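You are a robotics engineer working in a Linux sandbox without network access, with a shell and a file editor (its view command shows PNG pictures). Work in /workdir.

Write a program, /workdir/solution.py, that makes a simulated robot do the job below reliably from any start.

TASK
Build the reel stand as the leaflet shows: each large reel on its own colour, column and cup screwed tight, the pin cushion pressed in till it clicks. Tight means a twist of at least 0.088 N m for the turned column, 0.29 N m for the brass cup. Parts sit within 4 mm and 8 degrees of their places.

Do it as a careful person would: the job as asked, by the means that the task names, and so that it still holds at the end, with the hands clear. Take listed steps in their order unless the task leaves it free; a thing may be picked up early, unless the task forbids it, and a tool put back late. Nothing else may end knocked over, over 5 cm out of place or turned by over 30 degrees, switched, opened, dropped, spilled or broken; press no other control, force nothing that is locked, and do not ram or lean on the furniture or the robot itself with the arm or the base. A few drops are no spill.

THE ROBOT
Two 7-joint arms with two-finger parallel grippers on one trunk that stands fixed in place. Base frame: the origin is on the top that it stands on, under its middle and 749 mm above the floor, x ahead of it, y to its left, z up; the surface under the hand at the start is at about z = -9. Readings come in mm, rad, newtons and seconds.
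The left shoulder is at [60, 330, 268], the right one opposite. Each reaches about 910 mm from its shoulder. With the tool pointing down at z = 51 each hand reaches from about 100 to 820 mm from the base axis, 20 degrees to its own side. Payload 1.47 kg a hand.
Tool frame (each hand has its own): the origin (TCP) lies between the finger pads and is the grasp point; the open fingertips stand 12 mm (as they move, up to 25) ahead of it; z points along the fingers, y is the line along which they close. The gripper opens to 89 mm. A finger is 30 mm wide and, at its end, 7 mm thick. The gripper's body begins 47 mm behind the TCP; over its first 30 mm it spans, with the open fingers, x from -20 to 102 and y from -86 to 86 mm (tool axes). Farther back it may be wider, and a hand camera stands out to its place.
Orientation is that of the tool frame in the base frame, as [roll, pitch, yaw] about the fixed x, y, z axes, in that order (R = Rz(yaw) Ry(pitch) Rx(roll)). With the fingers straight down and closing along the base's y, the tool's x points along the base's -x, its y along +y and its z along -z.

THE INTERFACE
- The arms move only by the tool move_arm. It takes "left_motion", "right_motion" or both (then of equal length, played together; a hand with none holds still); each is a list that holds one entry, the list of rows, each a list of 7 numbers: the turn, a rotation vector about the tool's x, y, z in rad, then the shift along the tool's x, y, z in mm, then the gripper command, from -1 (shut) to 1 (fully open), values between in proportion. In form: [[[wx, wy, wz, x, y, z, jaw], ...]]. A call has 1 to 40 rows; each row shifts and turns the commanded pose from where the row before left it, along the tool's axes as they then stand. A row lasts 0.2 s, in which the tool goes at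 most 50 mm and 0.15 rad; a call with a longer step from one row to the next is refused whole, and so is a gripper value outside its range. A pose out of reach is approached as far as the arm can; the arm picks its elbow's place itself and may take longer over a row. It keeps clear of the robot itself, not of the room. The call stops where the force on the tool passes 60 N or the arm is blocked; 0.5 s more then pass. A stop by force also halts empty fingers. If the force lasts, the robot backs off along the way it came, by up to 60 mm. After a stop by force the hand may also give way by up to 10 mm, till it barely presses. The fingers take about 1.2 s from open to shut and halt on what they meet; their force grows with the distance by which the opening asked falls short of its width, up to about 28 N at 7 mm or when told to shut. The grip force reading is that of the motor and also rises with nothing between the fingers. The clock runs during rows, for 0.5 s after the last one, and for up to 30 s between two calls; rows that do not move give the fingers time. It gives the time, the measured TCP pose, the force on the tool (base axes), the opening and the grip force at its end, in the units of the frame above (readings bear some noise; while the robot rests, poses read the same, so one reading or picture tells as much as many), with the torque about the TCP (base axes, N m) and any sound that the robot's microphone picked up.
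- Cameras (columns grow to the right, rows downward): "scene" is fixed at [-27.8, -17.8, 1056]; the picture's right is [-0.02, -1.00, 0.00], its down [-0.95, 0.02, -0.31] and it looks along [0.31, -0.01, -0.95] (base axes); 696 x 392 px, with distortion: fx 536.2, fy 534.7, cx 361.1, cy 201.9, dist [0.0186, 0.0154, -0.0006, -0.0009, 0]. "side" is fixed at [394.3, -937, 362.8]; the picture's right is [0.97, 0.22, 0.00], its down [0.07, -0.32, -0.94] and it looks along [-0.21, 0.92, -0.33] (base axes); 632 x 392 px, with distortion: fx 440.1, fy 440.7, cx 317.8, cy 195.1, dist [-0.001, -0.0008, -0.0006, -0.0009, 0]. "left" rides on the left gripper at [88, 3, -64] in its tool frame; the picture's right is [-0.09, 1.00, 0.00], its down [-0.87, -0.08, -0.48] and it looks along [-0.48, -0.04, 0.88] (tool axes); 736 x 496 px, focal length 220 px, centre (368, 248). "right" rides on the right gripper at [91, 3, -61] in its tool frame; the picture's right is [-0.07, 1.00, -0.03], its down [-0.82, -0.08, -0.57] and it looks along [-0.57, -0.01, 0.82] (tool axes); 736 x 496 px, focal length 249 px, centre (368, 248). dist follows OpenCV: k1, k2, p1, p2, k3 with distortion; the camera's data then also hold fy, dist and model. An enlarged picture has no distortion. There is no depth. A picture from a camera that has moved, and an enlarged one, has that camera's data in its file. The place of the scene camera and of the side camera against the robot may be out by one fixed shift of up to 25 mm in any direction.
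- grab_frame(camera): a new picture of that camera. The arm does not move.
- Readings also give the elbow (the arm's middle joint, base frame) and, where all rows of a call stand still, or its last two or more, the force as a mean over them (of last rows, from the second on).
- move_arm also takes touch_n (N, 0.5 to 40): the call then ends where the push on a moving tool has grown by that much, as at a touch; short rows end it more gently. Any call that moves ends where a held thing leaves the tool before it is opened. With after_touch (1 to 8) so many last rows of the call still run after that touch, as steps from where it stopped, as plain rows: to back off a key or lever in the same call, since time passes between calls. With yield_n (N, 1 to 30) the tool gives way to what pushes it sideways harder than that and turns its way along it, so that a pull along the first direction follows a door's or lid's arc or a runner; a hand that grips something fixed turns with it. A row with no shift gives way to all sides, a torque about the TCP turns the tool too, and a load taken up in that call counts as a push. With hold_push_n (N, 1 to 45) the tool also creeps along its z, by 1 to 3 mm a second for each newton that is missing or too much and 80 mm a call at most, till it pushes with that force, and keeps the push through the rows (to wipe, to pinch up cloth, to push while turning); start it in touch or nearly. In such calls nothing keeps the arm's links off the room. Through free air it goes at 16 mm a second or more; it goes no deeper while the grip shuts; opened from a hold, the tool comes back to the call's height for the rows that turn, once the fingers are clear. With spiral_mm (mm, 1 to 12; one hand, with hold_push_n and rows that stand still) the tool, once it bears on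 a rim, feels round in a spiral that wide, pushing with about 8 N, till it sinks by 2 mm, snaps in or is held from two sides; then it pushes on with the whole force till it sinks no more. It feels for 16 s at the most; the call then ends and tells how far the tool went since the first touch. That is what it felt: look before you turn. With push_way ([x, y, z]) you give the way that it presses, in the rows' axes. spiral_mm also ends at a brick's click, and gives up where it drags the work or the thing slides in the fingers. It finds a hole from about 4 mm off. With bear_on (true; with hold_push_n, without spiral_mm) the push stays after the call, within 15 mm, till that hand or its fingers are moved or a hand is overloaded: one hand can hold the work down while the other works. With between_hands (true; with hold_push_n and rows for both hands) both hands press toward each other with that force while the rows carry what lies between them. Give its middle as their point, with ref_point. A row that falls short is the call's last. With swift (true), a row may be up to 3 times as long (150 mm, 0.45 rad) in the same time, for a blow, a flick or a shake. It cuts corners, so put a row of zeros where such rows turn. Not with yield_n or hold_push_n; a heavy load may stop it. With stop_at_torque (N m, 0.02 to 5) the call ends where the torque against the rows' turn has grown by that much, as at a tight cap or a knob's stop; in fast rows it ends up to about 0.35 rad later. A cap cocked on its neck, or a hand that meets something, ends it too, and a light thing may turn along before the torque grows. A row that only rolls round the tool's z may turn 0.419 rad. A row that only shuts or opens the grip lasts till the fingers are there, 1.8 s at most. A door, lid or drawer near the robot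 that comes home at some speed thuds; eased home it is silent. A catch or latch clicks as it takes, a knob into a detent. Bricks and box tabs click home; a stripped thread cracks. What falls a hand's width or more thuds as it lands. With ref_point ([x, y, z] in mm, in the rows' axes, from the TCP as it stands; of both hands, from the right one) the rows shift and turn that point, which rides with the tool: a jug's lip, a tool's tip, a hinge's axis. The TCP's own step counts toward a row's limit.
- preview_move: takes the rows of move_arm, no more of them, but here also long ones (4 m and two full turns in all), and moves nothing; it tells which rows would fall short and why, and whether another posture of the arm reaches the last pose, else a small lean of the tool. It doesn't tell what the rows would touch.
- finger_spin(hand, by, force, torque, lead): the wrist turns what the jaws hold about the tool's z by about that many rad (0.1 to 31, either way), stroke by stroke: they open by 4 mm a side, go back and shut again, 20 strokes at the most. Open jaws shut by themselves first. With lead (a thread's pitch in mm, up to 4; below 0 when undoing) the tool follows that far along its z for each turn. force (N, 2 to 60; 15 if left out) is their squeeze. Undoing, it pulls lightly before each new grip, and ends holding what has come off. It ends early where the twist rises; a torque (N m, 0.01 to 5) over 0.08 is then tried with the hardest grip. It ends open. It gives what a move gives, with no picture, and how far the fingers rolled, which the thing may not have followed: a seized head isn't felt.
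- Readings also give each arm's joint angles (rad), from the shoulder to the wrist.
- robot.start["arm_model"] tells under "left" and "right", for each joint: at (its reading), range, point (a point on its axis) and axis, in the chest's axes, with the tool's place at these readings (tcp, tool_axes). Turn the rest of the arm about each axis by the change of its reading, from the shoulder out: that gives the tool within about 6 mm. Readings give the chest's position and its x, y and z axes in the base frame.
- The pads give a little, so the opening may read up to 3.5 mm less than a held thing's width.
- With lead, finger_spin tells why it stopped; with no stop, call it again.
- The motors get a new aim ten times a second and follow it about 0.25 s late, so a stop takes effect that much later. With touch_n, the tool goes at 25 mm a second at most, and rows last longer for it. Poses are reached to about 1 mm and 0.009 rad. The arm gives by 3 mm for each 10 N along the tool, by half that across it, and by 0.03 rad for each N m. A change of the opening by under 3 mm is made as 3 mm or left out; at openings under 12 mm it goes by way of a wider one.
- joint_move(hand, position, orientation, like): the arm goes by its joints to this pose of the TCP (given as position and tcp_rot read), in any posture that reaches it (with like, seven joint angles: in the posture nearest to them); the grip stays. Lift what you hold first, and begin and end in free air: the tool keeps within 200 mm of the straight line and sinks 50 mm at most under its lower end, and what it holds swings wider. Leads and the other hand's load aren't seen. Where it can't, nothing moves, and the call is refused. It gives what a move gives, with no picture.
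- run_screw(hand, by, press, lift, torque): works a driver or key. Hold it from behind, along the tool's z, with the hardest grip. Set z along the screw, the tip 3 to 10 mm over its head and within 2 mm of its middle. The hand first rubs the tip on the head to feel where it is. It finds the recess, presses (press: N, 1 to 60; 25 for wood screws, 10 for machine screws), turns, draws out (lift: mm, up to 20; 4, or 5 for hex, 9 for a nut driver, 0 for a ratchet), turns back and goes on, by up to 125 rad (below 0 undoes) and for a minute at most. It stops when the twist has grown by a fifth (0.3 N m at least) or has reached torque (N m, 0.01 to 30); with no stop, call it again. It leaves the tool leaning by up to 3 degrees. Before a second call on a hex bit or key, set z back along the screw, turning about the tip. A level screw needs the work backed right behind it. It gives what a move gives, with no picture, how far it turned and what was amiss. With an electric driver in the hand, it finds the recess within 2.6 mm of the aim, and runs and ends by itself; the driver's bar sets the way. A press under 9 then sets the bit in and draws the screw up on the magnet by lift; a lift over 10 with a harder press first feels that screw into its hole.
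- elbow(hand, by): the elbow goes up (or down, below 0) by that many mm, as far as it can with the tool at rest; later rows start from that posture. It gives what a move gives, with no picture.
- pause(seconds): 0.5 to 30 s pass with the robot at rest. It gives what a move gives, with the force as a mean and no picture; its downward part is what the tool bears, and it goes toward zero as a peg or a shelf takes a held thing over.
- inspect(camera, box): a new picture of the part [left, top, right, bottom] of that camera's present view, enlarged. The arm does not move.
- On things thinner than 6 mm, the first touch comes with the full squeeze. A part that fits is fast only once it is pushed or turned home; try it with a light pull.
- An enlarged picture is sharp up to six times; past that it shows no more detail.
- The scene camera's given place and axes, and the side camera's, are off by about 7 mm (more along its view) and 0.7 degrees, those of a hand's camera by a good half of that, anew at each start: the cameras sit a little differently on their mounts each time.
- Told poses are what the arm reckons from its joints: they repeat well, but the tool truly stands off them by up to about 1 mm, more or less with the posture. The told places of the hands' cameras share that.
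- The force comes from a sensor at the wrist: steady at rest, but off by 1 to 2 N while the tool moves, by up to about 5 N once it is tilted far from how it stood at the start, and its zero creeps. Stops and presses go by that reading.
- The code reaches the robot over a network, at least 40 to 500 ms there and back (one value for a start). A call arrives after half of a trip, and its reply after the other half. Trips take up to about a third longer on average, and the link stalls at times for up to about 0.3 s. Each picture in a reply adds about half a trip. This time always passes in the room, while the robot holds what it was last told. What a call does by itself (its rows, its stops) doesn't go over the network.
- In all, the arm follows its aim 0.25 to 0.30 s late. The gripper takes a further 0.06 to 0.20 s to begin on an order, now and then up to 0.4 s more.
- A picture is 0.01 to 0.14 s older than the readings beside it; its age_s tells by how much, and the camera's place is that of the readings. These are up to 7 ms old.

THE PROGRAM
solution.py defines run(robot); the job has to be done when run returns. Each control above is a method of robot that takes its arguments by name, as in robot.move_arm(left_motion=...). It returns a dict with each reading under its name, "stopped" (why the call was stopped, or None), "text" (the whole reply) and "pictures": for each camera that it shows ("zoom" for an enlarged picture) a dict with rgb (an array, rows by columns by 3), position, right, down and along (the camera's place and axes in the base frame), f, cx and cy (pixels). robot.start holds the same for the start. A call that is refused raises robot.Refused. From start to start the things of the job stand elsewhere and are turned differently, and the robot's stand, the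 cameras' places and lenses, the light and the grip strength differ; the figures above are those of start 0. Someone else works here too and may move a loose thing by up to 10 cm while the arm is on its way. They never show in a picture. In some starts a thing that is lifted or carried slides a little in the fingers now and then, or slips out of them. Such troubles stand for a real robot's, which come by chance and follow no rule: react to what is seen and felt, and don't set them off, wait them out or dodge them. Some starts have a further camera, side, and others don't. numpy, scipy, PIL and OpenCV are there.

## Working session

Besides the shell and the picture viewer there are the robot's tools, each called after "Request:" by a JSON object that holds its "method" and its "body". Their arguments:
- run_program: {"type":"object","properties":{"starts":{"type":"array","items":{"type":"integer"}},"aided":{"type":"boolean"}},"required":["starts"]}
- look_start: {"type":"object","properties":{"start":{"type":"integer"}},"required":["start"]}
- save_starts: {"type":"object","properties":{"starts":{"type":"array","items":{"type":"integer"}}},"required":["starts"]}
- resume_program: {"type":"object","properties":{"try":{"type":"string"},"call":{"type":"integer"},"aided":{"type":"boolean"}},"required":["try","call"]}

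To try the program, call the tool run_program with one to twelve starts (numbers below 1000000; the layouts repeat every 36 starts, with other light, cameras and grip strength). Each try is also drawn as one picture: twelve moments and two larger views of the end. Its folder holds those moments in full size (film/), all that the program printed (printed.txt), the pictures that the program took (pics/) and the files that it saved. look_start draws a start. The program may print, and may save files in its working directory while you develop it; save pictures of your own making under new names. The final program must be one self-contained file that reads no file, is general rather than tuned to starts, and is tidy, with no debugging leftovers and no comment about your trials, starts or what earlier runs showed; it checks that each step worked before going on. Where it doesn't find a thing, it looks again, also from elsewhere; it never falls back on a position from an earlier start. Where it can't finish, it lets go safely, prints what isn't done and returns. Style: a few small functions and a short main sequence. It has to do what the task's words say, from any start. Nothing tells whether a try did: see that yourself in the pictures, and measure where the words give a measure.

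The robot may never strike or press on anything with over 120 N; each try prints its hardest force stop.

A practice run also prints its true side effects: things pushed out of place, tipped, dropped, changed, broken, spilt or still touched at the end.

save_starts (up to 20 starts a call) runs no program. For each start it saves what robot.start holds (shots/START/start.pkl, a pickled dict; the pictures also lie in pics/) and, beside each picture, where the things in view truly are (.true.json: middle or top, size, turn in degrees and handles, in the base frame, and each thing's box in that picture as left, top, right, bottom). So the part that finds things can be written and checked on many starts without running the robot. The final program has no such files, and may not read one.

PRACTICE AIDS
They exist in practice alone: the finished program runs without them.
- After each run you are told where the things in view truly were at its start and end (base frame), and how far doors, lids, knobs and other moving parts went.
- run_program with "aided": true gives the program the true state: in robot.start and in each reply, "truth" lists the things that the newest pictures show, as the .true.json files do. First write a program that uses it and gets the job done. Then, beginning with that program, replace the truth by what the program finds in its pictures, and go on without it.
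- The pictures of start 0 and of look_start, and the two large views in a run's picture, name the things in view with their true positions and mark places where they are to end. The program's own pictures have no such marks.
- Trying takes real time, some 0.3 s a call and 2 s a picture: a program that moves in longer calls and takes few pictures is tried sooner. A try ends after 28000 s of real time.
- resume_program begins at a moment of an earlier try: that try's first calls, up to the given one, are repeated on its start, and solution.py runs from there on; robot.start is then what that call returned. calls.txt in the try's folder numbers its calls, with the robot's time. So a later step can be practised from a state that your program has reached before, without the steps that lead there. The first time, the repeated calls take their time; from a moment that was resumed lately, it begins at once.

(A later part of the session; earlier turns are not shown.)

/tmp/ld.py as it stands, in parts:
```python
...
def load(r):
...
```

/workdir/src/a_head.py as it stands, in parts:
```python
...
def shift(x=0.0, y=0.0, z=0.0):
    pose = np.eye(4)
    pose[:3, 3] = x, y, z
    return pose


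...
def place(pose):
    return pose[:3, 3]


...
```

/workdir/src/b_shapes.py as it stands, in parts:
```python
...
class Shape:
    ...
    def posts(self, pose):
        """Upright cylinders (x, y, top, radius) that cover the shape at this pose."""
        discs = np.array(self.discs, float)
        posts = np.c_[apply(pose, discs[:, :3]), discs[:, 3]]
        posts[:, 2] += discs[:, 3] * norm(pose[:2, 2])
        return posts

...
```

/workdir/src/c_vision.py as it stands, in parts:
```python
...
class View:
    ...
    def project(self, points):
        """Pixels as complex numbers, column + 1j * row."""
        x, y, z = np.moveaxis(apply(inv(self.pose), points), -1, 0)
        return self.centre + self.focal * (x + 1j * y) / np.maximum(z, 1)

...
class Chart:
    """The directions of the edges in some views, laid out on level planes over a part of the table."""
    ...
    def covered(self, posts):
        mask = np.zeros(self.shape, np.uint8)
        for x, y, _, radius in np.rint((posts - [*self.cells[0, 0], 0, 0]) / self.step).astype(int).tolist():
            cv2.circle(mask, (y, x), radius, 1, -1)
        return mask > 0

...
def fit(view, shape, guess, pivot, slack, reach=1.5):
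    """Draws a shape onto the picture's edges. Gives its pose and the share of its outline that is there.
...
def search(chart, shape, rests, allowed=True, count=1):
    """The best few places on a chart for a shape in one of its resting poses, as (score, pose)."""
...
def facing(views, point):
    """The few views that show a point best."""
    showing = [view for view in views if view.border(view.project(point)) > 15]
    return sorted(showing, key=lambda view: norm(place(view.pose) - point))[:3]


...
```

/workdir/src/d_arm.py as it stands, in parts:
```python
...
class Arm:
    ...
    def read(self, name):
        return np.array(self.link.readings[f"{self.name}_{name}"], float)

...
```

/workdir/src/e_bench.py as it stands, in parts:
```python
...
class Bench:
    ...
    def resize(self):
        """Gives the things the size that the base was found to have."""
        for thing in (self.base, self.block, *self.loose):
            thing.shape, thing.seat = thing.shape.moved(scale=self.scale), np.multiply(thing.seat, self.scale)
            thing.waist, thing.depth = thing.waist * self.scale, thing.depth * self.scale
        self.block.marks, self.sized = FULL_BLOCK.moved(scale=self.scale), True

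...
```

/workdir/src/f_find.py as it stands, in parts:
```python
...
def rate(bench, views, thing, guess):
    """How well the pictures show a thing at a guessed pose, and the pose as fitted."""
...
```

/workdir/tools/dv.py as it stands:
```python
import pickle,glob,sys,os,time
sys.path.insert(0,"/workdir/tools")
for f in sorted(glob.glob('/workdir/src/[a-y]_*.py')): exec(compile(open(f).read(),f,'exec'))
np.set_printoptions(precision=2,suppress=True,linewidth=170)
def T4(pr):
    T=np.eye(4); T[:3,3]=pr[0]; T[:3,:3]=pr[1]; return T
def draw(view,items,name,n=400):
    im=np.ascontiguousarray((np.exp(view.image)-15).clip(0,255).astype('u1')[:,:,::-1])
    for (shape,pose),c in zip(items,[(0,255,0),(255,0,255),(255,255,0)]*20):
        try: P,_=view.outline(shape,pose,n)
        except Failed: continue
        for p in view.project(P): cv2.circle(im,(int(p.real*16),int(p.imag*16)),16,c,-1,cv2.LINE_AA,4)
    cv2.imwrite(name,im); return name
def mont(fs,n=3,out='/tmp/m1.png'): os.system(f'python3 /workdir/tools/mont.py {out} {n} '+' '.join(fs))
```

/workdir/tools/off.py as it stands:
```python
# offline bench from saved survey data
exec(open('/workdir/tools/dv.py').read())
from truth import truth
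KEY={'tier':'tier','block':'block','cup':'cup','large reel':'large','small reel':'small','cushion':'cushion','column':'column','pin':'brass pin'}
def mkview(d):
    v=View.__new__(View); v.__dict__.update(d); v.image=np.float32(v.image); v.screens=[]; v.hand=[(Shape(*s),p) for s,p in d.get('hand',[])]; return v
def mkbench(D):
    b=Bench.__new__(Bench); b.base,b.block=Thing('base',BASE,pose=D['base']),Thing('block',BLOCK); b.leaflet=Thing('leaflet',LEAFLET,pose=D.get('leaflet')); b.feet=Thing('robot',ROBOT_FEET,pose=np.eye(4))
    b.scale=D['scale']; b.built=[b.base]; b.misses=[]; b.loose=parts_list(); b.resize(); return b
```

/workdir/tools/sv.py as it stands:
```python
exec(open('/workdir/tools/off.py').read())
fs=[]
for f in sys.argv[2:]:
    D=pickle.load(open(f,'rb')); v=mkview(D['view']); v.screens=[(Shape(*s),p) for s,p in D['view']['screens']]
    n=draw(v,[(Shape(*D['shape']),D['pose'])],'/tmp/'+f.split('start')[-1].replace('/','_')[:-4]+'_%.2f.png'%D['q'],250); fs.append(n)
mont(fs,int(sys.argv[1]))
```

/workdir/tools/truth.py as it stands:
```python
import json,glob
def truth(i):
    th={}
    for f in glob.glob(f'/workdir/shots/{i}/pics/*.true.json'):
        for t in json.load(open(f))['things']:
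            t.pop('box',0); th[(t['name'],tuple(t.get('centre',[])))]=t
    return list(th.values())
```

Request:
{"method": "run_program", "body": {"starts": [0,3], "aided": true}}

```text
start 0: the program ran to its end; ended at 1521 s after 899 calls; force stops 0; side effects: none; picture: runs/019_start0/film.png
truly, at the start (base frame, mm): reel stand base middle [267.0, 66.0, 20.0], turned -102.0 degrees; large red reel middle [193.0, -293.0, 15.0], turned 153.0 degrees; large yellow reel middle [274.0, 371.0, 15.0], turned -127.0 degrees; large green reel middle [458.0, -32.0, 15.0], turned 118.0 degrees; large blue reel middle [489.0, 334.0, 15.0], turned -112.0 degrees; large pink reel middle [503.0, 236.0, 15.0], turned 177.0 degrees; upper tier middle [201.0, -156.0, 6.0], turned -28.0 degrees; brass pin middle [367.0, 344.0, 20.0], turned -17.0 degrees; small white reel middle [387.0, -348.0, 7.0], turned 5.0 degrees; brass pin middle [348.0, 311.0, 20.0], turned -24.0 degrees; small white reel middle [452.0, 103.0, 7.0], turned 27.0 degrees; brass pin middle [328.0, 278.0, 20.0], turned -147.0 degrees; small white reel middle [261.0, -395.0, 7.0], turned -173.0 degrees; brass pin middle [308.0, 245.0, 20.0], turned -73.0 degrees; small white reel middle [455.0, 18.0, 7.0], turned -172.0 degrees; turned column middle [404.0, -227.0, 7.0], turned -83.0 degrees
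truly, at the end (base frame, mm): reel stand base middle [266.0, 68.0, 20.0], turned -103.0 degrees; large red reel middle [203.0, 82.0, 34.0], turned 117.0 degrees; large yellow reel middle [234.0, 13.0, 34.0], turned 129.0 degrees; large green reel middle [261.0, 132.0, 34.0], turned 57.0 degrees; large blue reel middle [326.0, 93.0, 34.0], turned -149.0 degrees; large pink reel middle [503.0, 236.0, 15.0], turned 177.0 degrees; upper tier middle [266.0, 68.0, 102.0], turned -9.0 degrees; brass pin middle [274.0, 114.0, 114.0], turned 2.0 degrees; small white reel middle [314.0, 61.0, 119.0], turned -5.0 degrees; brass pin middle [313.0, 60.0, 114.0], turned -21.0 degrees; small white reel middle [220.0, 75.0, 119.0], turned -27.0 degrees; brass pin middle [259.0, 22.0, 114.0], turned 131.0 degrees; small white reel middle [275.0, 113.0, 119.0], turned -92.0 degrees; brass pin middle [220.0, 76.0, 114.0], turned 24.0 degrees; small white reel middle [259.0, 22.0, 119.0], turned -155.0 degrees; turned column middle [266.0, 68.0, 69.0], turned 127.0 degrees
large reel: the large reel is not where it was seen
pin: the pin does not go home
cushion: joint_move was refused: it found no way there; nothing moved
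cushion: the fingers did not get hold
cushion: joint_move was refused: it found no way there; nothing moved
cushion: joint_move was refused: it found no way there; nothing moved
cushion: joint_move was refused: it found no way there; nothing moved
cushion: joint_move was refused: it found no way there; nothing moved
cushion: joint_move was refused: it found no way there; nothing moved
Stopped, as the cushion could not be fitted. Not done: cushion.

start 3: the program ran to its end; ended at 1050 s after 639 calls; force stops 0; side effects: none; picture: runs/019_start3/film.png
truly, at the start (base frame, mm): reel stand base middle [309.0, -6.0, 18.0], turned -93.0 degrees; large red reel middle [467.0, -102.0, 13.0], turned 49.0 degrees; large yellow reel middle [150.0, 39.0, 13.0], turned 128.0 degrees; large green reel middle [402.0, -413.0, 13.0], turned -14.0 degrees; large blue reel middle [234.0, 221.0, 13.0], turned -176.0 degrees; large pink reel middle [466.0, 58.0, 13.0], turned -23.0 degrees; upper tier middle [229.0, -303.0, 5.0], turned -4.0 degrees; brass pin middle [279.0, 259.0, 18.0], turned -32.0 degrees; small white reel middle [333.0, -155.0, 6.0], turned -128.0 degrees; brass pin middle [291.0, 293.0, 18.0], turned 141.0 degrees; small white reel middle [265.0, 148.0, 6.0], turned 137.0 degrees; brass pin middle [304.0, 327.0, 18.0], turned 147.0 degrees; small white reel middle [451.0, -44.0, 6.0], turned 27.0 degrees; brass pin middle [316.0, 361.0, 18.0], turned -136.0 degrees; small white reel middle [414.0, -308.0, 6.0], turned -154.0 degrees; turned column middle [406.0, -183.0, 6.0], turned 80.0 degrees
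truly, at the end (base frame, mm): reel stand base middle [309.0, -6.0, 18.0], turned -93.0 degrees; large red reel middle [249.0, -3.0, 31.0], turned 108.0 degrees; large yellow reel middle [288.0, -63.0, 31.0], turned 79.0 degrees; large green reel middle [357.0, -43.0, 31.0], turned -87.0 degrees; large blue reel middle [359.0, 28.0, 31.0], turned -179.0 degrees; large pink reel middle [293.0, 53.0, 31.0], turned -27.0 degrees; upper tier middle [309.0, -6.0, 95.0], turned -2.0 degrees; brass pin middle [265.0, -5.0, 106.0], turned -104.0 degrees; small white reel middle [308.0, -50.0, 111.0], turned -140.0 degrees; brass pin middle [308.0, -50.0, 106.0], turned 46.0 degrees; small white reel middle [265.0, -4.0, 111.0], turned 68.0 degrees; brass pin middle [354.0, -8.0, 106.0], turned 140.0 degrees; small white reel middle [353.0, -8.0, 111.0], turned 56.0 degrees; brass pin middle [311.0, 38.0, 106.0], turned 106.0 degrees; small white reel middle [311.0, 38.0, 111.0], turned -14.0 degrees; turned column middle [309.0, -6.0, 64.0], turned -179.0 degrees
The reel stand is built.
```

```bash
cd /workdir; grep -n -E "calibrated|survey base|FAILED|PART|SPIRAL|heard|reach" runs/019_start0/log.txt | cut -c1-420 | head -50; grep -A32 "grasp large" runs/019_start0/log.txt | head -50 | tail -34 | cut -c1-170
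```

```text
1:4 PART column t 2.8 cpu 0
3:91 calibrated s 191.4 [266.8  66.5  -8.7   0.    0.  167.7] mount [-1.7 -0.4 -2.5  0.  -0.1 -0.1] [-2.4  2.5  0.9 -0.1 -0.3 -0.1] res 0.71 views 14.0
4:91 survey base [267.   64.  167.7] block [338 295   2]; colum [ 404 -228    7]T89; large [ 194 -293   15]; large [274 371  15]; large [458 -32  15]; large [489 334  15]; large [136 235  15]; tier [ 201 -156    6]; cup [ 403 -461    7]; pin [308 245  20]; pin [327 278  20]; pin [347 311  20]; pin [368 344  20]; small [453 103   7]; small [455  18   7]; small [ 390 -348    7]; small [ 262 -394    7]; cushi [506 236  
36:166 PART large reel t 263.0 cpu 43
43:185       l p [203.2, 81.6, 56.4] j7 0.293 F [0.4, -0.3, 0.1] Tz 0.0 o 36.4 SPIRAL  [-4.2, 4.6, -38.1]  it sank and bears again, or is held fro
47:190 PART large reel t 302.1 cpu 46
57:215 PART large reel t 340.2 cpu 50
67:237 PART large reel t 373.6 cpu 53
77:258 PART large reel t 404.2 cpu 57
79:264     ['right hand out of reach, approached as far as the arm can: row 3 (row 3: the arm would meet the other arm; short by 23.0 mm and 0.0 rad)']
80:265 FAILED in locate the large reel is not where it was seen q 0.45
82:299 survey base [270.   67.  167.6] block [338 294   2]; large [309  18  32]; tier [ 201 -156    6]; cup [ 403 -461    7]; pin [307 245  20]; pin [327 278  20]; pin [347 311  20]; pin [368 344  20]; small [452 102   7]; small [456  19   7]; small [ 390 -347    7]; small [ 262 -393    7]; cushi [507 238   7] cpu 92
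89:319       l p [260.5, 132.9, 53.3] j7 -0.119 F [-14.0, 0.1, 12.2] Tz -0.03 o 34.8 SPIRAL  [0.5, 2.2, -1.5] 
93:324 PART tier t 532.2 cpu 96
103:348 PART cup t 566.9 cpu 98
132:414 PART pin t 706.0 cpu 101
142:437 PART pin t 737.9 cpu 104
149:458       l p [255.0, 19.7, 138.8] j7 -0.792 F [0.3, -0.3, 0.5] Tz 0.0 o 7.3 SPIRAL  [-0.2, 1.2, -12.1]  it sank and bears again, or is held fro
153:463 PART pin t 775.9 cpu 107
160:481       l p [315.6, 57.4, 142.9] j7 0.531 F [0.1, 0.0, -0.2] Tz 0.02 o 7.3 SPIRAL  [3.6, -0.2, -8.4]  it sank and bears again, or is held fro
161:481 FAILED in insert the pin does not go home q 0.99
165:518 survey base [267.   67.  167.9] block [338 295   2]; pin [ 391 -129   -5]T89; pin [367 344  20]; small [453 103   7]; small [456  19   7]; small [ 390 -347    7]; small [ 262 -393    7]; cushi [123 230   7] cpu 134
176:551       l p [312.5, 58.5, 140.1] j7 0.705 F [0.3, 0.2, 0.4] Tz 0.01 o 7.3 SPIRAL  [4.6, 0.4, -5.4]  it sank and bears again, or is held fro
180:556 PART pin t 948.4 cpu 135
187:577       r p [273.9, 115.7, 137.8] j7 -0.255 F [-0.1, 0.5, 1.2] Tz -0.05 o 7.3 SPIRAL  [-2.6, -5.7, -13.0]  it sank and bears again, or is held fro
191:582 PART small reel t 991.4 cpu 138
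201:605 PART small reel t 1024.5 cpu 141
211:627 PART small reel t 1058.5 cpu 145
221:651 PART small reel t 1093.5 cpu 148
231:675 PART cushion t 1127.8 cpu 151
233:677 FAILED in glide joint_move was refused: it found no way there; nothing moved q 0.55
235:711 survey base [267.   67.  169.5] block [337 295   2]; cushi [124 230   7] cpu 204
237:713     ['right hand out of reach, approached as far as the arm can: row 1 (row 1: the arm would meet the other arm; short by 15.0 mm and 0.0 rad)']
239:716     ['right hand out of reach, approached as far as the arm can: row 9 (row 9: the arm would meet the other arm; short by 4.0 mm and 0.0 rad)']
240:717     ['right hand out of reach, approached as far as the arm can: row 1 (row 1: the arm would meet the other arm; short by 4.0 mm and 0.0 rad)']
241:718     ['right hand out of reach, approached as far as the arm can: row 1 (row 1: the arm would meet the other arm; short by 4.0 mm and 0.0 rad)']
242:719     ['right hand out of reach, approached as far as the arm can: row 1 (row 1: the arm would meet the other arm; short by 4.0 mm and 0.0 rad)']
243:720     ['right hand out of reach, approached as far as the arm can: row 1 (row 1: the arm would meet the other arm; short by 4.0 mm and 0.0 rad)']
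244:721     ['right hand out of reach, approached as far as the arm can: row 1 (row 1: the arm would meet the other arm; short by 4.0 mm and 0.0 rad)']
245:723 FAILED in take the fingers did not get hold q 0.94
247:757 survey base [267.   67.  169.5] block [337 295   2]; cushi [124 230   7] cpu 259
249:758 FAILED in glide joint_move was refused: it found no way there; nothing moved q 0.25
251:791 survey base [267.   67.  169.5] block [338 295   2]; cushi [124 230   7] cpu 312
253:792 FAILED in glide joint_move was refused: it found no way there; nothing moved q 0.26
255:825 survey base [267.   67.  169.5] block [338 295   2]; cushi [124 229   7] cpu 367
257:826 FAILED in glide joint_move was refused: it found no way there; nothing moved q 0.28
259:859 survey base [267.   67.  172.5] block [338 295   2]; cushi [123 229   7] cpu 419
261:860 FAILED in glide joint_move was refused: it found no way there; nothing moved q 0.27
263:893 survey base [267.   67.  172.5] block [337 295   2]; cushi [123 231   7] cpu 474
265:894 FAILED in glide joint_move was refused: it found no way there; nothing moved q 0.41
210       l p [234.9, 13.4, 57.0] j7 -0.56 F [0.0, -0.1, 0.6] Tz 0.01 o 35.9   touch
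212    inserted [-0.1  0.2 -0. ]
213    locate base l q 0.90 at [266.9  66.2  -8.7] moved [ 0.1 -0.1] -0.0
215    seated large reel q 0.99 [-0.2 -0.9  0.2  0.6] TRUE large yellow d [0.2 0.9 0.2] tilt 0
215 PART large reel t 340.2 cpu 50
215   grasp large reel left lean 0.00 at [458.2 -31.7  14.7]
218    locate large reel l q 0.96 at [458.4 -32.   -8.7] moved [ 0.2 -0.3] -0.3
222    took 35.9 of 36.2 off [ 0.   0.5 -0.7]
228    hold large reel q 0.97 foot [ 0.6  0.1 -0.6] tilt [-0.   0.3 -0. ] used [0. 0. 0.] TRUE large green  d [ 0.1 -0.6  0.8] tilt 0 x [ 0.1 -1.   0. ]
229    locate base l q 0.90 at [267.1  65.9  -8.7] moved [ 0.1 -0.3] -0.1
232       l p [309.7, 18.1, 56.1] j7 -0.604 F [-0.1, 0.2, 0.4] Tz 0.01 o 35.9   touch
234    inserted [ 0.6 -0.4 -0.8]
235    locate base l q 0.86 at [267.3  66.2  -8.7] moved [0.3 0.2] 0.0
237    seated large reel q 0.99 [-0.8  0.7  0.2  0.9] TRUE large green  d [ 0.2 -0.5  0.2] tilt 0
237 PART large reel t 373.6 cpu 53
237   grasp large reel left lean 0.00 at [489.1 334.1  14.7]
240    locate large reel l q 0.97 at [488.9 333.9  -8.7] moved [-0.2 -0.2] 6.7
244    took 35.9 of 36.2 off [-0.5 -0.6 -0.4]
249    hold large reel q 0.97 foot [-0.1 -0.6  0.7] tilt [ 0.   0.2 -0. ] used [0. 0. 0.] TRUE large blue r d [-0.3 -0.  -0.5] tilt 0 x [ 1.  -0.3 -0. ]
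250    locate base l q 0.90 at [267.5  66.6  -8.7] moved [0.2 0.4] -0.1
253       l p [326.0, 92.1, 57.0] j7 0.452 F [0.2, -0.2, 0.3] Tz 0.0 o 35.9   touch
255    inserted [ 0.7 -0.7  0.4]
256    locate base l q 0.88 at [267.1  66.6  -8.7] moved [-0.4 -0. ] 0.0
258    seated large reel q 1.00 [-0.5  0.  -0.2  0. ] TRUE large blue r d [ 0.4 -0.2  0.2] tilt 0
258 PART large reel t 404.2 cpu 57
258   grasp large reel right lean 0.00 at [135.6 235.4  14.7]
264     ['right hand out of reach, approached as far as the arm can: row 3 (row 3: the arm would meet the other arm; short by 23.0 mm and 0.0 rad)']
265 FAILED in locate the large reel is not where it was seen q 0.45
271   done clear_hands
299 survey base [270.   67.  167.6] block [338 294   2]; large [309  18  32]; tier [ 201 -156    6]; cup [ 403 -461    7]; pin [307 245  20]; pin [327 278  20]; pin [347 
299   grasp large reel left lean 0.00 at [309.3  18.1  31.7]
304    locate large reel l q 1.00 at [308.4  17.7   8.3] moved [-0.8 -0.4] 2.7
308    took 35.1 of 36.2 off [-0.5  0.2  0.1]
314    hold large reel q 0.97 foot [ 0.8 -0.4 -1.6] tilt [-0.   0.1 -0. ] used [0. 0. 0.] TRUE large green  d [ 0.3 -0.7  2.3] tilt 0 x [ 0.7 -0.7 -0. ]
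```

```bash
cd /workdir && grep -h " hold " runs/019_start0/log.txt runs/019_start3/log.txt | grep -v "used \[0. 0. 0.\]" | cut -c1-170; sed -n '113,131p' runs/019_start0/log.txt | cut -c1-110;  grep -A45 "PART cup" runs/019_start3/log.txt | grep -B14 "done screw" | cut -c1-110; grep -A30 "PART cush" runs/019_start3/log.txt | cut -c1-130;  python3 tools/sv.py 3 runs/019_start0/v01[78]*hold* runs/019_start0/v04[3-9]*hold* runs/019_start0/v05[4-7]*hold*
```

```text
180    hold large reel q 0.90 foot [-7.1 -0.5  3.9] tilt [ 0.  -2.9  0. ] used [-7.1 -0.5  3.9] TRUE large red re d [ 0.2  0.4 -0.2] tilt 0 x [ 0.7 -0.7 -0. ]
453    hold pin q 1.00 foot [-2.3 -0.2  3.2] tilt [-0.   2.5  0. ] used [-2.3 -0.2  3.2] TRUE brass pin d [-0.   0.5 -0.5] tilt 0 x [-0.3 -1.   0. ]
476    hold pin q 0.92 foot [ 2.4 -0.3 -1.8] tilt [ 0.   1.3 -0. ] used [ 2.4 -0.3 -1.8] TRUE brass pin d [-0.1 -0.2 -0.1] tilt 0 x [ 1.  -0.3  0. ]
530    hold pin q 0.99 foot [-1.9 -0.5  2.1] tilt [ 0.  -0.7  0. ] used [-1.9 -0.5  2.1] TRUE brass pin d [0.  0.2 0.2] tilt 45 x [ 0.  -0.7 -0.7]
546    hold pin q 0.88 foot [-1.8 -1.   3.1] tilt [-0.  -6.7 -0. ] used [-1.8 -1.   3.1] TRUE brass pin d [-1.5 -0.3 -1.9] tilt 1 x [ 1.  -0.2 -0. ]
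572    hold pin q 0.99 foot [-3.1  0.6  4.4] tilt [-0.   3.5  0. ] used [-3.1  0.6  4.4] TRUE brass pin d [0.4 0.  0.4] tilt 0 x [0.2 1.  0.1]
723 FAILED in take the fingers did not get hold q 0.94
424    hold pin q 0.90 foot [0.2 0.8 0.7] tilt [-0.   5.2 -0. ] used [0.2 0.8 0.7] TRUE brass pin d [ 0.3 -0.8  0.3] tilt 0 x [1. 0. 0.]
451    hold pin q 0.99 foot [-1.3 -0.   3.1] tilt [-0.   1.7  0. ] used [-1.3 -0.   3.1] TRUE brass pin d [-0.2  1.2 -1.3] tilt 0 x [-0.1 -1.   0. ]
496    hold pin q 0.98 foot [-2.1  0.4  3.4] tilt [ 0.   1.8 -0. ] used [-2.1  0.4  3.4] TRUE brass pin d [0.3 0.7 0.1] tilt 0 x [-0.1 -1.   0. ]
383       r p [265.8, 68.3, 159.3] j7 2.724 F [-2.1, -0.7, 4.8] Tz -0.02 o 46.3  
383    stroke twist 0
389    took 46.3 of 46.8 off [-0.4 -0.3 -0.1]
390       r p [266.0, 69.0, 158.4] j7 2.686 F [-2.5, 0.6, 4.9] Tz -0.02 o 46.3  
390    stroke twist 0
396    took 45.2 of 46.8 off [-0.3 -0.6 -0.5]
397       r p [265.9, 69.3, 157.6] j7 2.702 F [-1.1, -2.0, 4.4] Tz -0.02 o 45.2  
397    stroke twist 0
403    took 46.8 of 46.8 off [ 0.2 -0.7 -0.6]
404       r p [265.3, 68.1, 157.6] j7 0.112 F [0.1, -1.3, 0.4] Tz -0.11 o 46.8   the torque grew by the amount
405       r p [265.4, 68.2, 157.6] j7 0.166 F [-1.9, -5.2, 8.8] Tz 0.09 o 46.8  
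406       r p [265.4, 68.2, 157.6] j7 0.227 F [-1.9, -5.4, 8.3] Tz 0.18 o 46.8  
407       r p [265.3, 68.2, 157.6] j7 0.279 F [-0.9, -4.1, 6.5] Tz 0.27 o 46.8  
408       r p [265.4, 68.4, 157.6] j7 0.337 F [-1.0, -4.1, 6.4] Tz 0.34 o 46.3  
409       r p [266.2, 68.5, 157.2] j7 0.4 F [-0.4, -2.6, 7.5] Tz 0.38 o 46.3  
409    stroke twist 0.43
411   done screw
412    locate tier r q 1.00 at [266.   67.9  87. ] moved [0.1 0.4] -0.1
414    seated cup q 0.93 [ 0.1 -0.2  0.5 -0.2] TRUE upper tier d [ -0.    0.1 -30.7] tilt 0
603 PART cushion t 991.5 cpu 93
603   grasp cushion right lean 0.00 at [ 470.9 -377.4    5.6]
608    locate cushion r q 0.98 at [ 472.2 -378.6   -9.4] moved [ 1.4 -1.3] 0.9
612    took 43.6 of 43.0 off [ 0.4 -0.1  0.1]
617    hold cushion q 1.00 foot [ 0.2 -0.  -0.7] tilt [-0.  -1.1  0. ] used [0. 0. 0.] TRUE small white  d [   2.9   43.1 -106.1] 
618    locate cup r q 1.00 at [308.6  -6.5 108.6] moved [-0.7  0.1] 0.3
621       r p [309.4, -5.7, 168.1] j7 -0.075 F [0.0, -0.1, 1.4] Tz 0.01 o 43.6   touch
623    inserted [0.6 0.5 2. ]
627    locate cup r q 1.00 at [309.   -6.2 108.6] moved [0.4 0.3] -0.6
629       r p [308.1, -6.9, 189.2] j7 -0.009 F [0.5, 0.4, 1.6] Tz 0.0 o 0.0   touch
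630     ['heard: snap']
630       r p [308.4, -6.0, 187.4] j7 -0.007 F [-7.4, -8.6, 25.8] Tz 0.0 o 0.0  
631   done press_home
632    locate cup r q 0.96 at [309.4  -5.9 108.6] moved [0.4 0.3] -4.3
634    seated cushion q 0.98 [-0.3 -0.8  1.8  1.6] TRUE upper tier d [ -0.4  -0.1 -50.6] tilt 0
639   done clear_hands
```

View /tmp/m1.png

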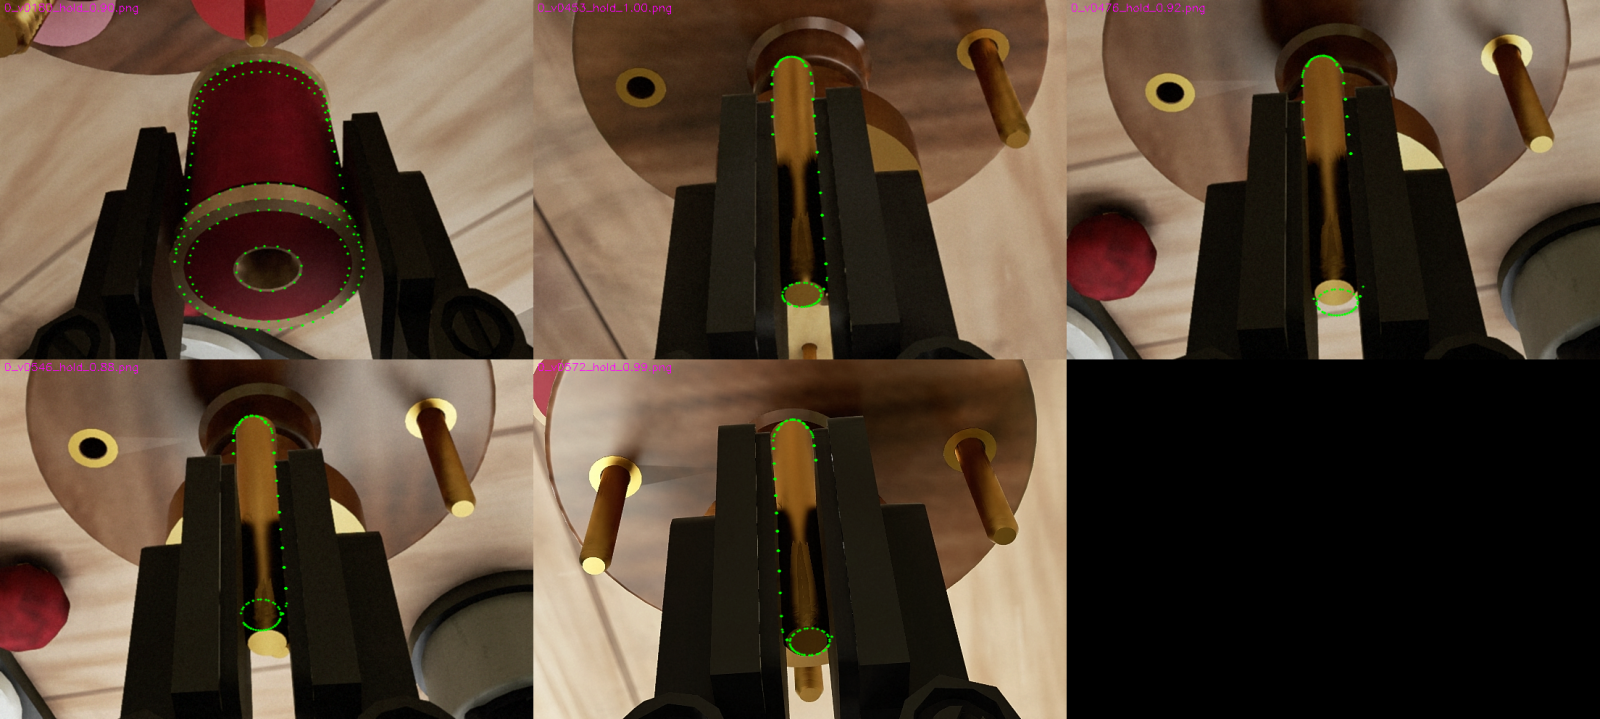

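```bash
cd /workdir && cat > /tmp/u3.py <<'E'
exec(open('/workdir/tools/off.py').read())
D=pickle.load(open('runs/019_start0/sv1.pkl','rb')); V=[mkview(d) for d in D['views']]; b=mkbench(D)
for t,p in zip([b.block]+b.loose,D['found']):
    if t.name in('tier','block','cup','column'): t.pose=p
ch=Chart(V,(-60,-680),(680,680),1.5); c=b.loose[-1]; fs=[]
for s,p in search(ch,c.shape,[shift(z=b.table)],~ch.covered(b.posts()),3):
    print('%.2f'%s,place(p)[:2],'%.2f'%rate(b,V,c,p)[0],[(V.index(v),*[np.round(x if np.ndim(x)==0 else place(x),2) for x in fit(v,c.shape,p,p,(2,2,0,0,0,.05))]) for v in facing(V,place(p))])
p=shift(124,230,b.table)
for w in facing(V,place(p)):
    f=draw(w,[(c.shape,p)],f'/tmp/q{len(fs)}.png',40); u=w.project(place(p)); cv2.imwrite(f,cv2.resize(cv2.getRectSubPix(cv2.imread(f),(130,130),(u.real,u.imag)),None,fx=3,fy=3)); fs.append(f)
for z in sorted(ch.planes)[:1]:
    P=ch.planes[z][:,ch.spare:-ch.spare].reshape(2,*ch.shape); i,j=int((124+60)/1.5),int((230+680)/1.5); cv2.imwrite('/tmp/pl.png',cv2.resize(norm(P,axis=0)[i+32:i-33:-1,j+32:j-33:-1]*255,None,fx=6,fy=6)); fs.append('/tmp/pl.png'); print(z)
mont(fs,4)
E
python3 /tmp/u3.py
```

```text
0.46 [118.5 230.5] 0.45 [(3, array([120.28, 230.28,  -8.71]), np.float64(0.45)), (0, array([120.68, 231.35,  -8.71]), np.float64(0.46))]
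0.34 [484.5 334. ] 0.67 [(1, array([483.73, 333.91,  -8.71]), np.float64(0.64)), (2, array([484.75, 334.22,  -8.71]), np.float64(0.68))]
0.31 [451.5 -29. ] 0.62 [(6, array([451.79, -29.86,  -8.71]), np.float64(0.75)), (2, array([451.61, -30.22,  -8.71]), np.float64(0.49))]
6.0[ WARN:0@2.170] global loadsave.cpp:1063 imwrite_ Unsupported depth image for selected encoder is fallbacked to CV_8U.
```

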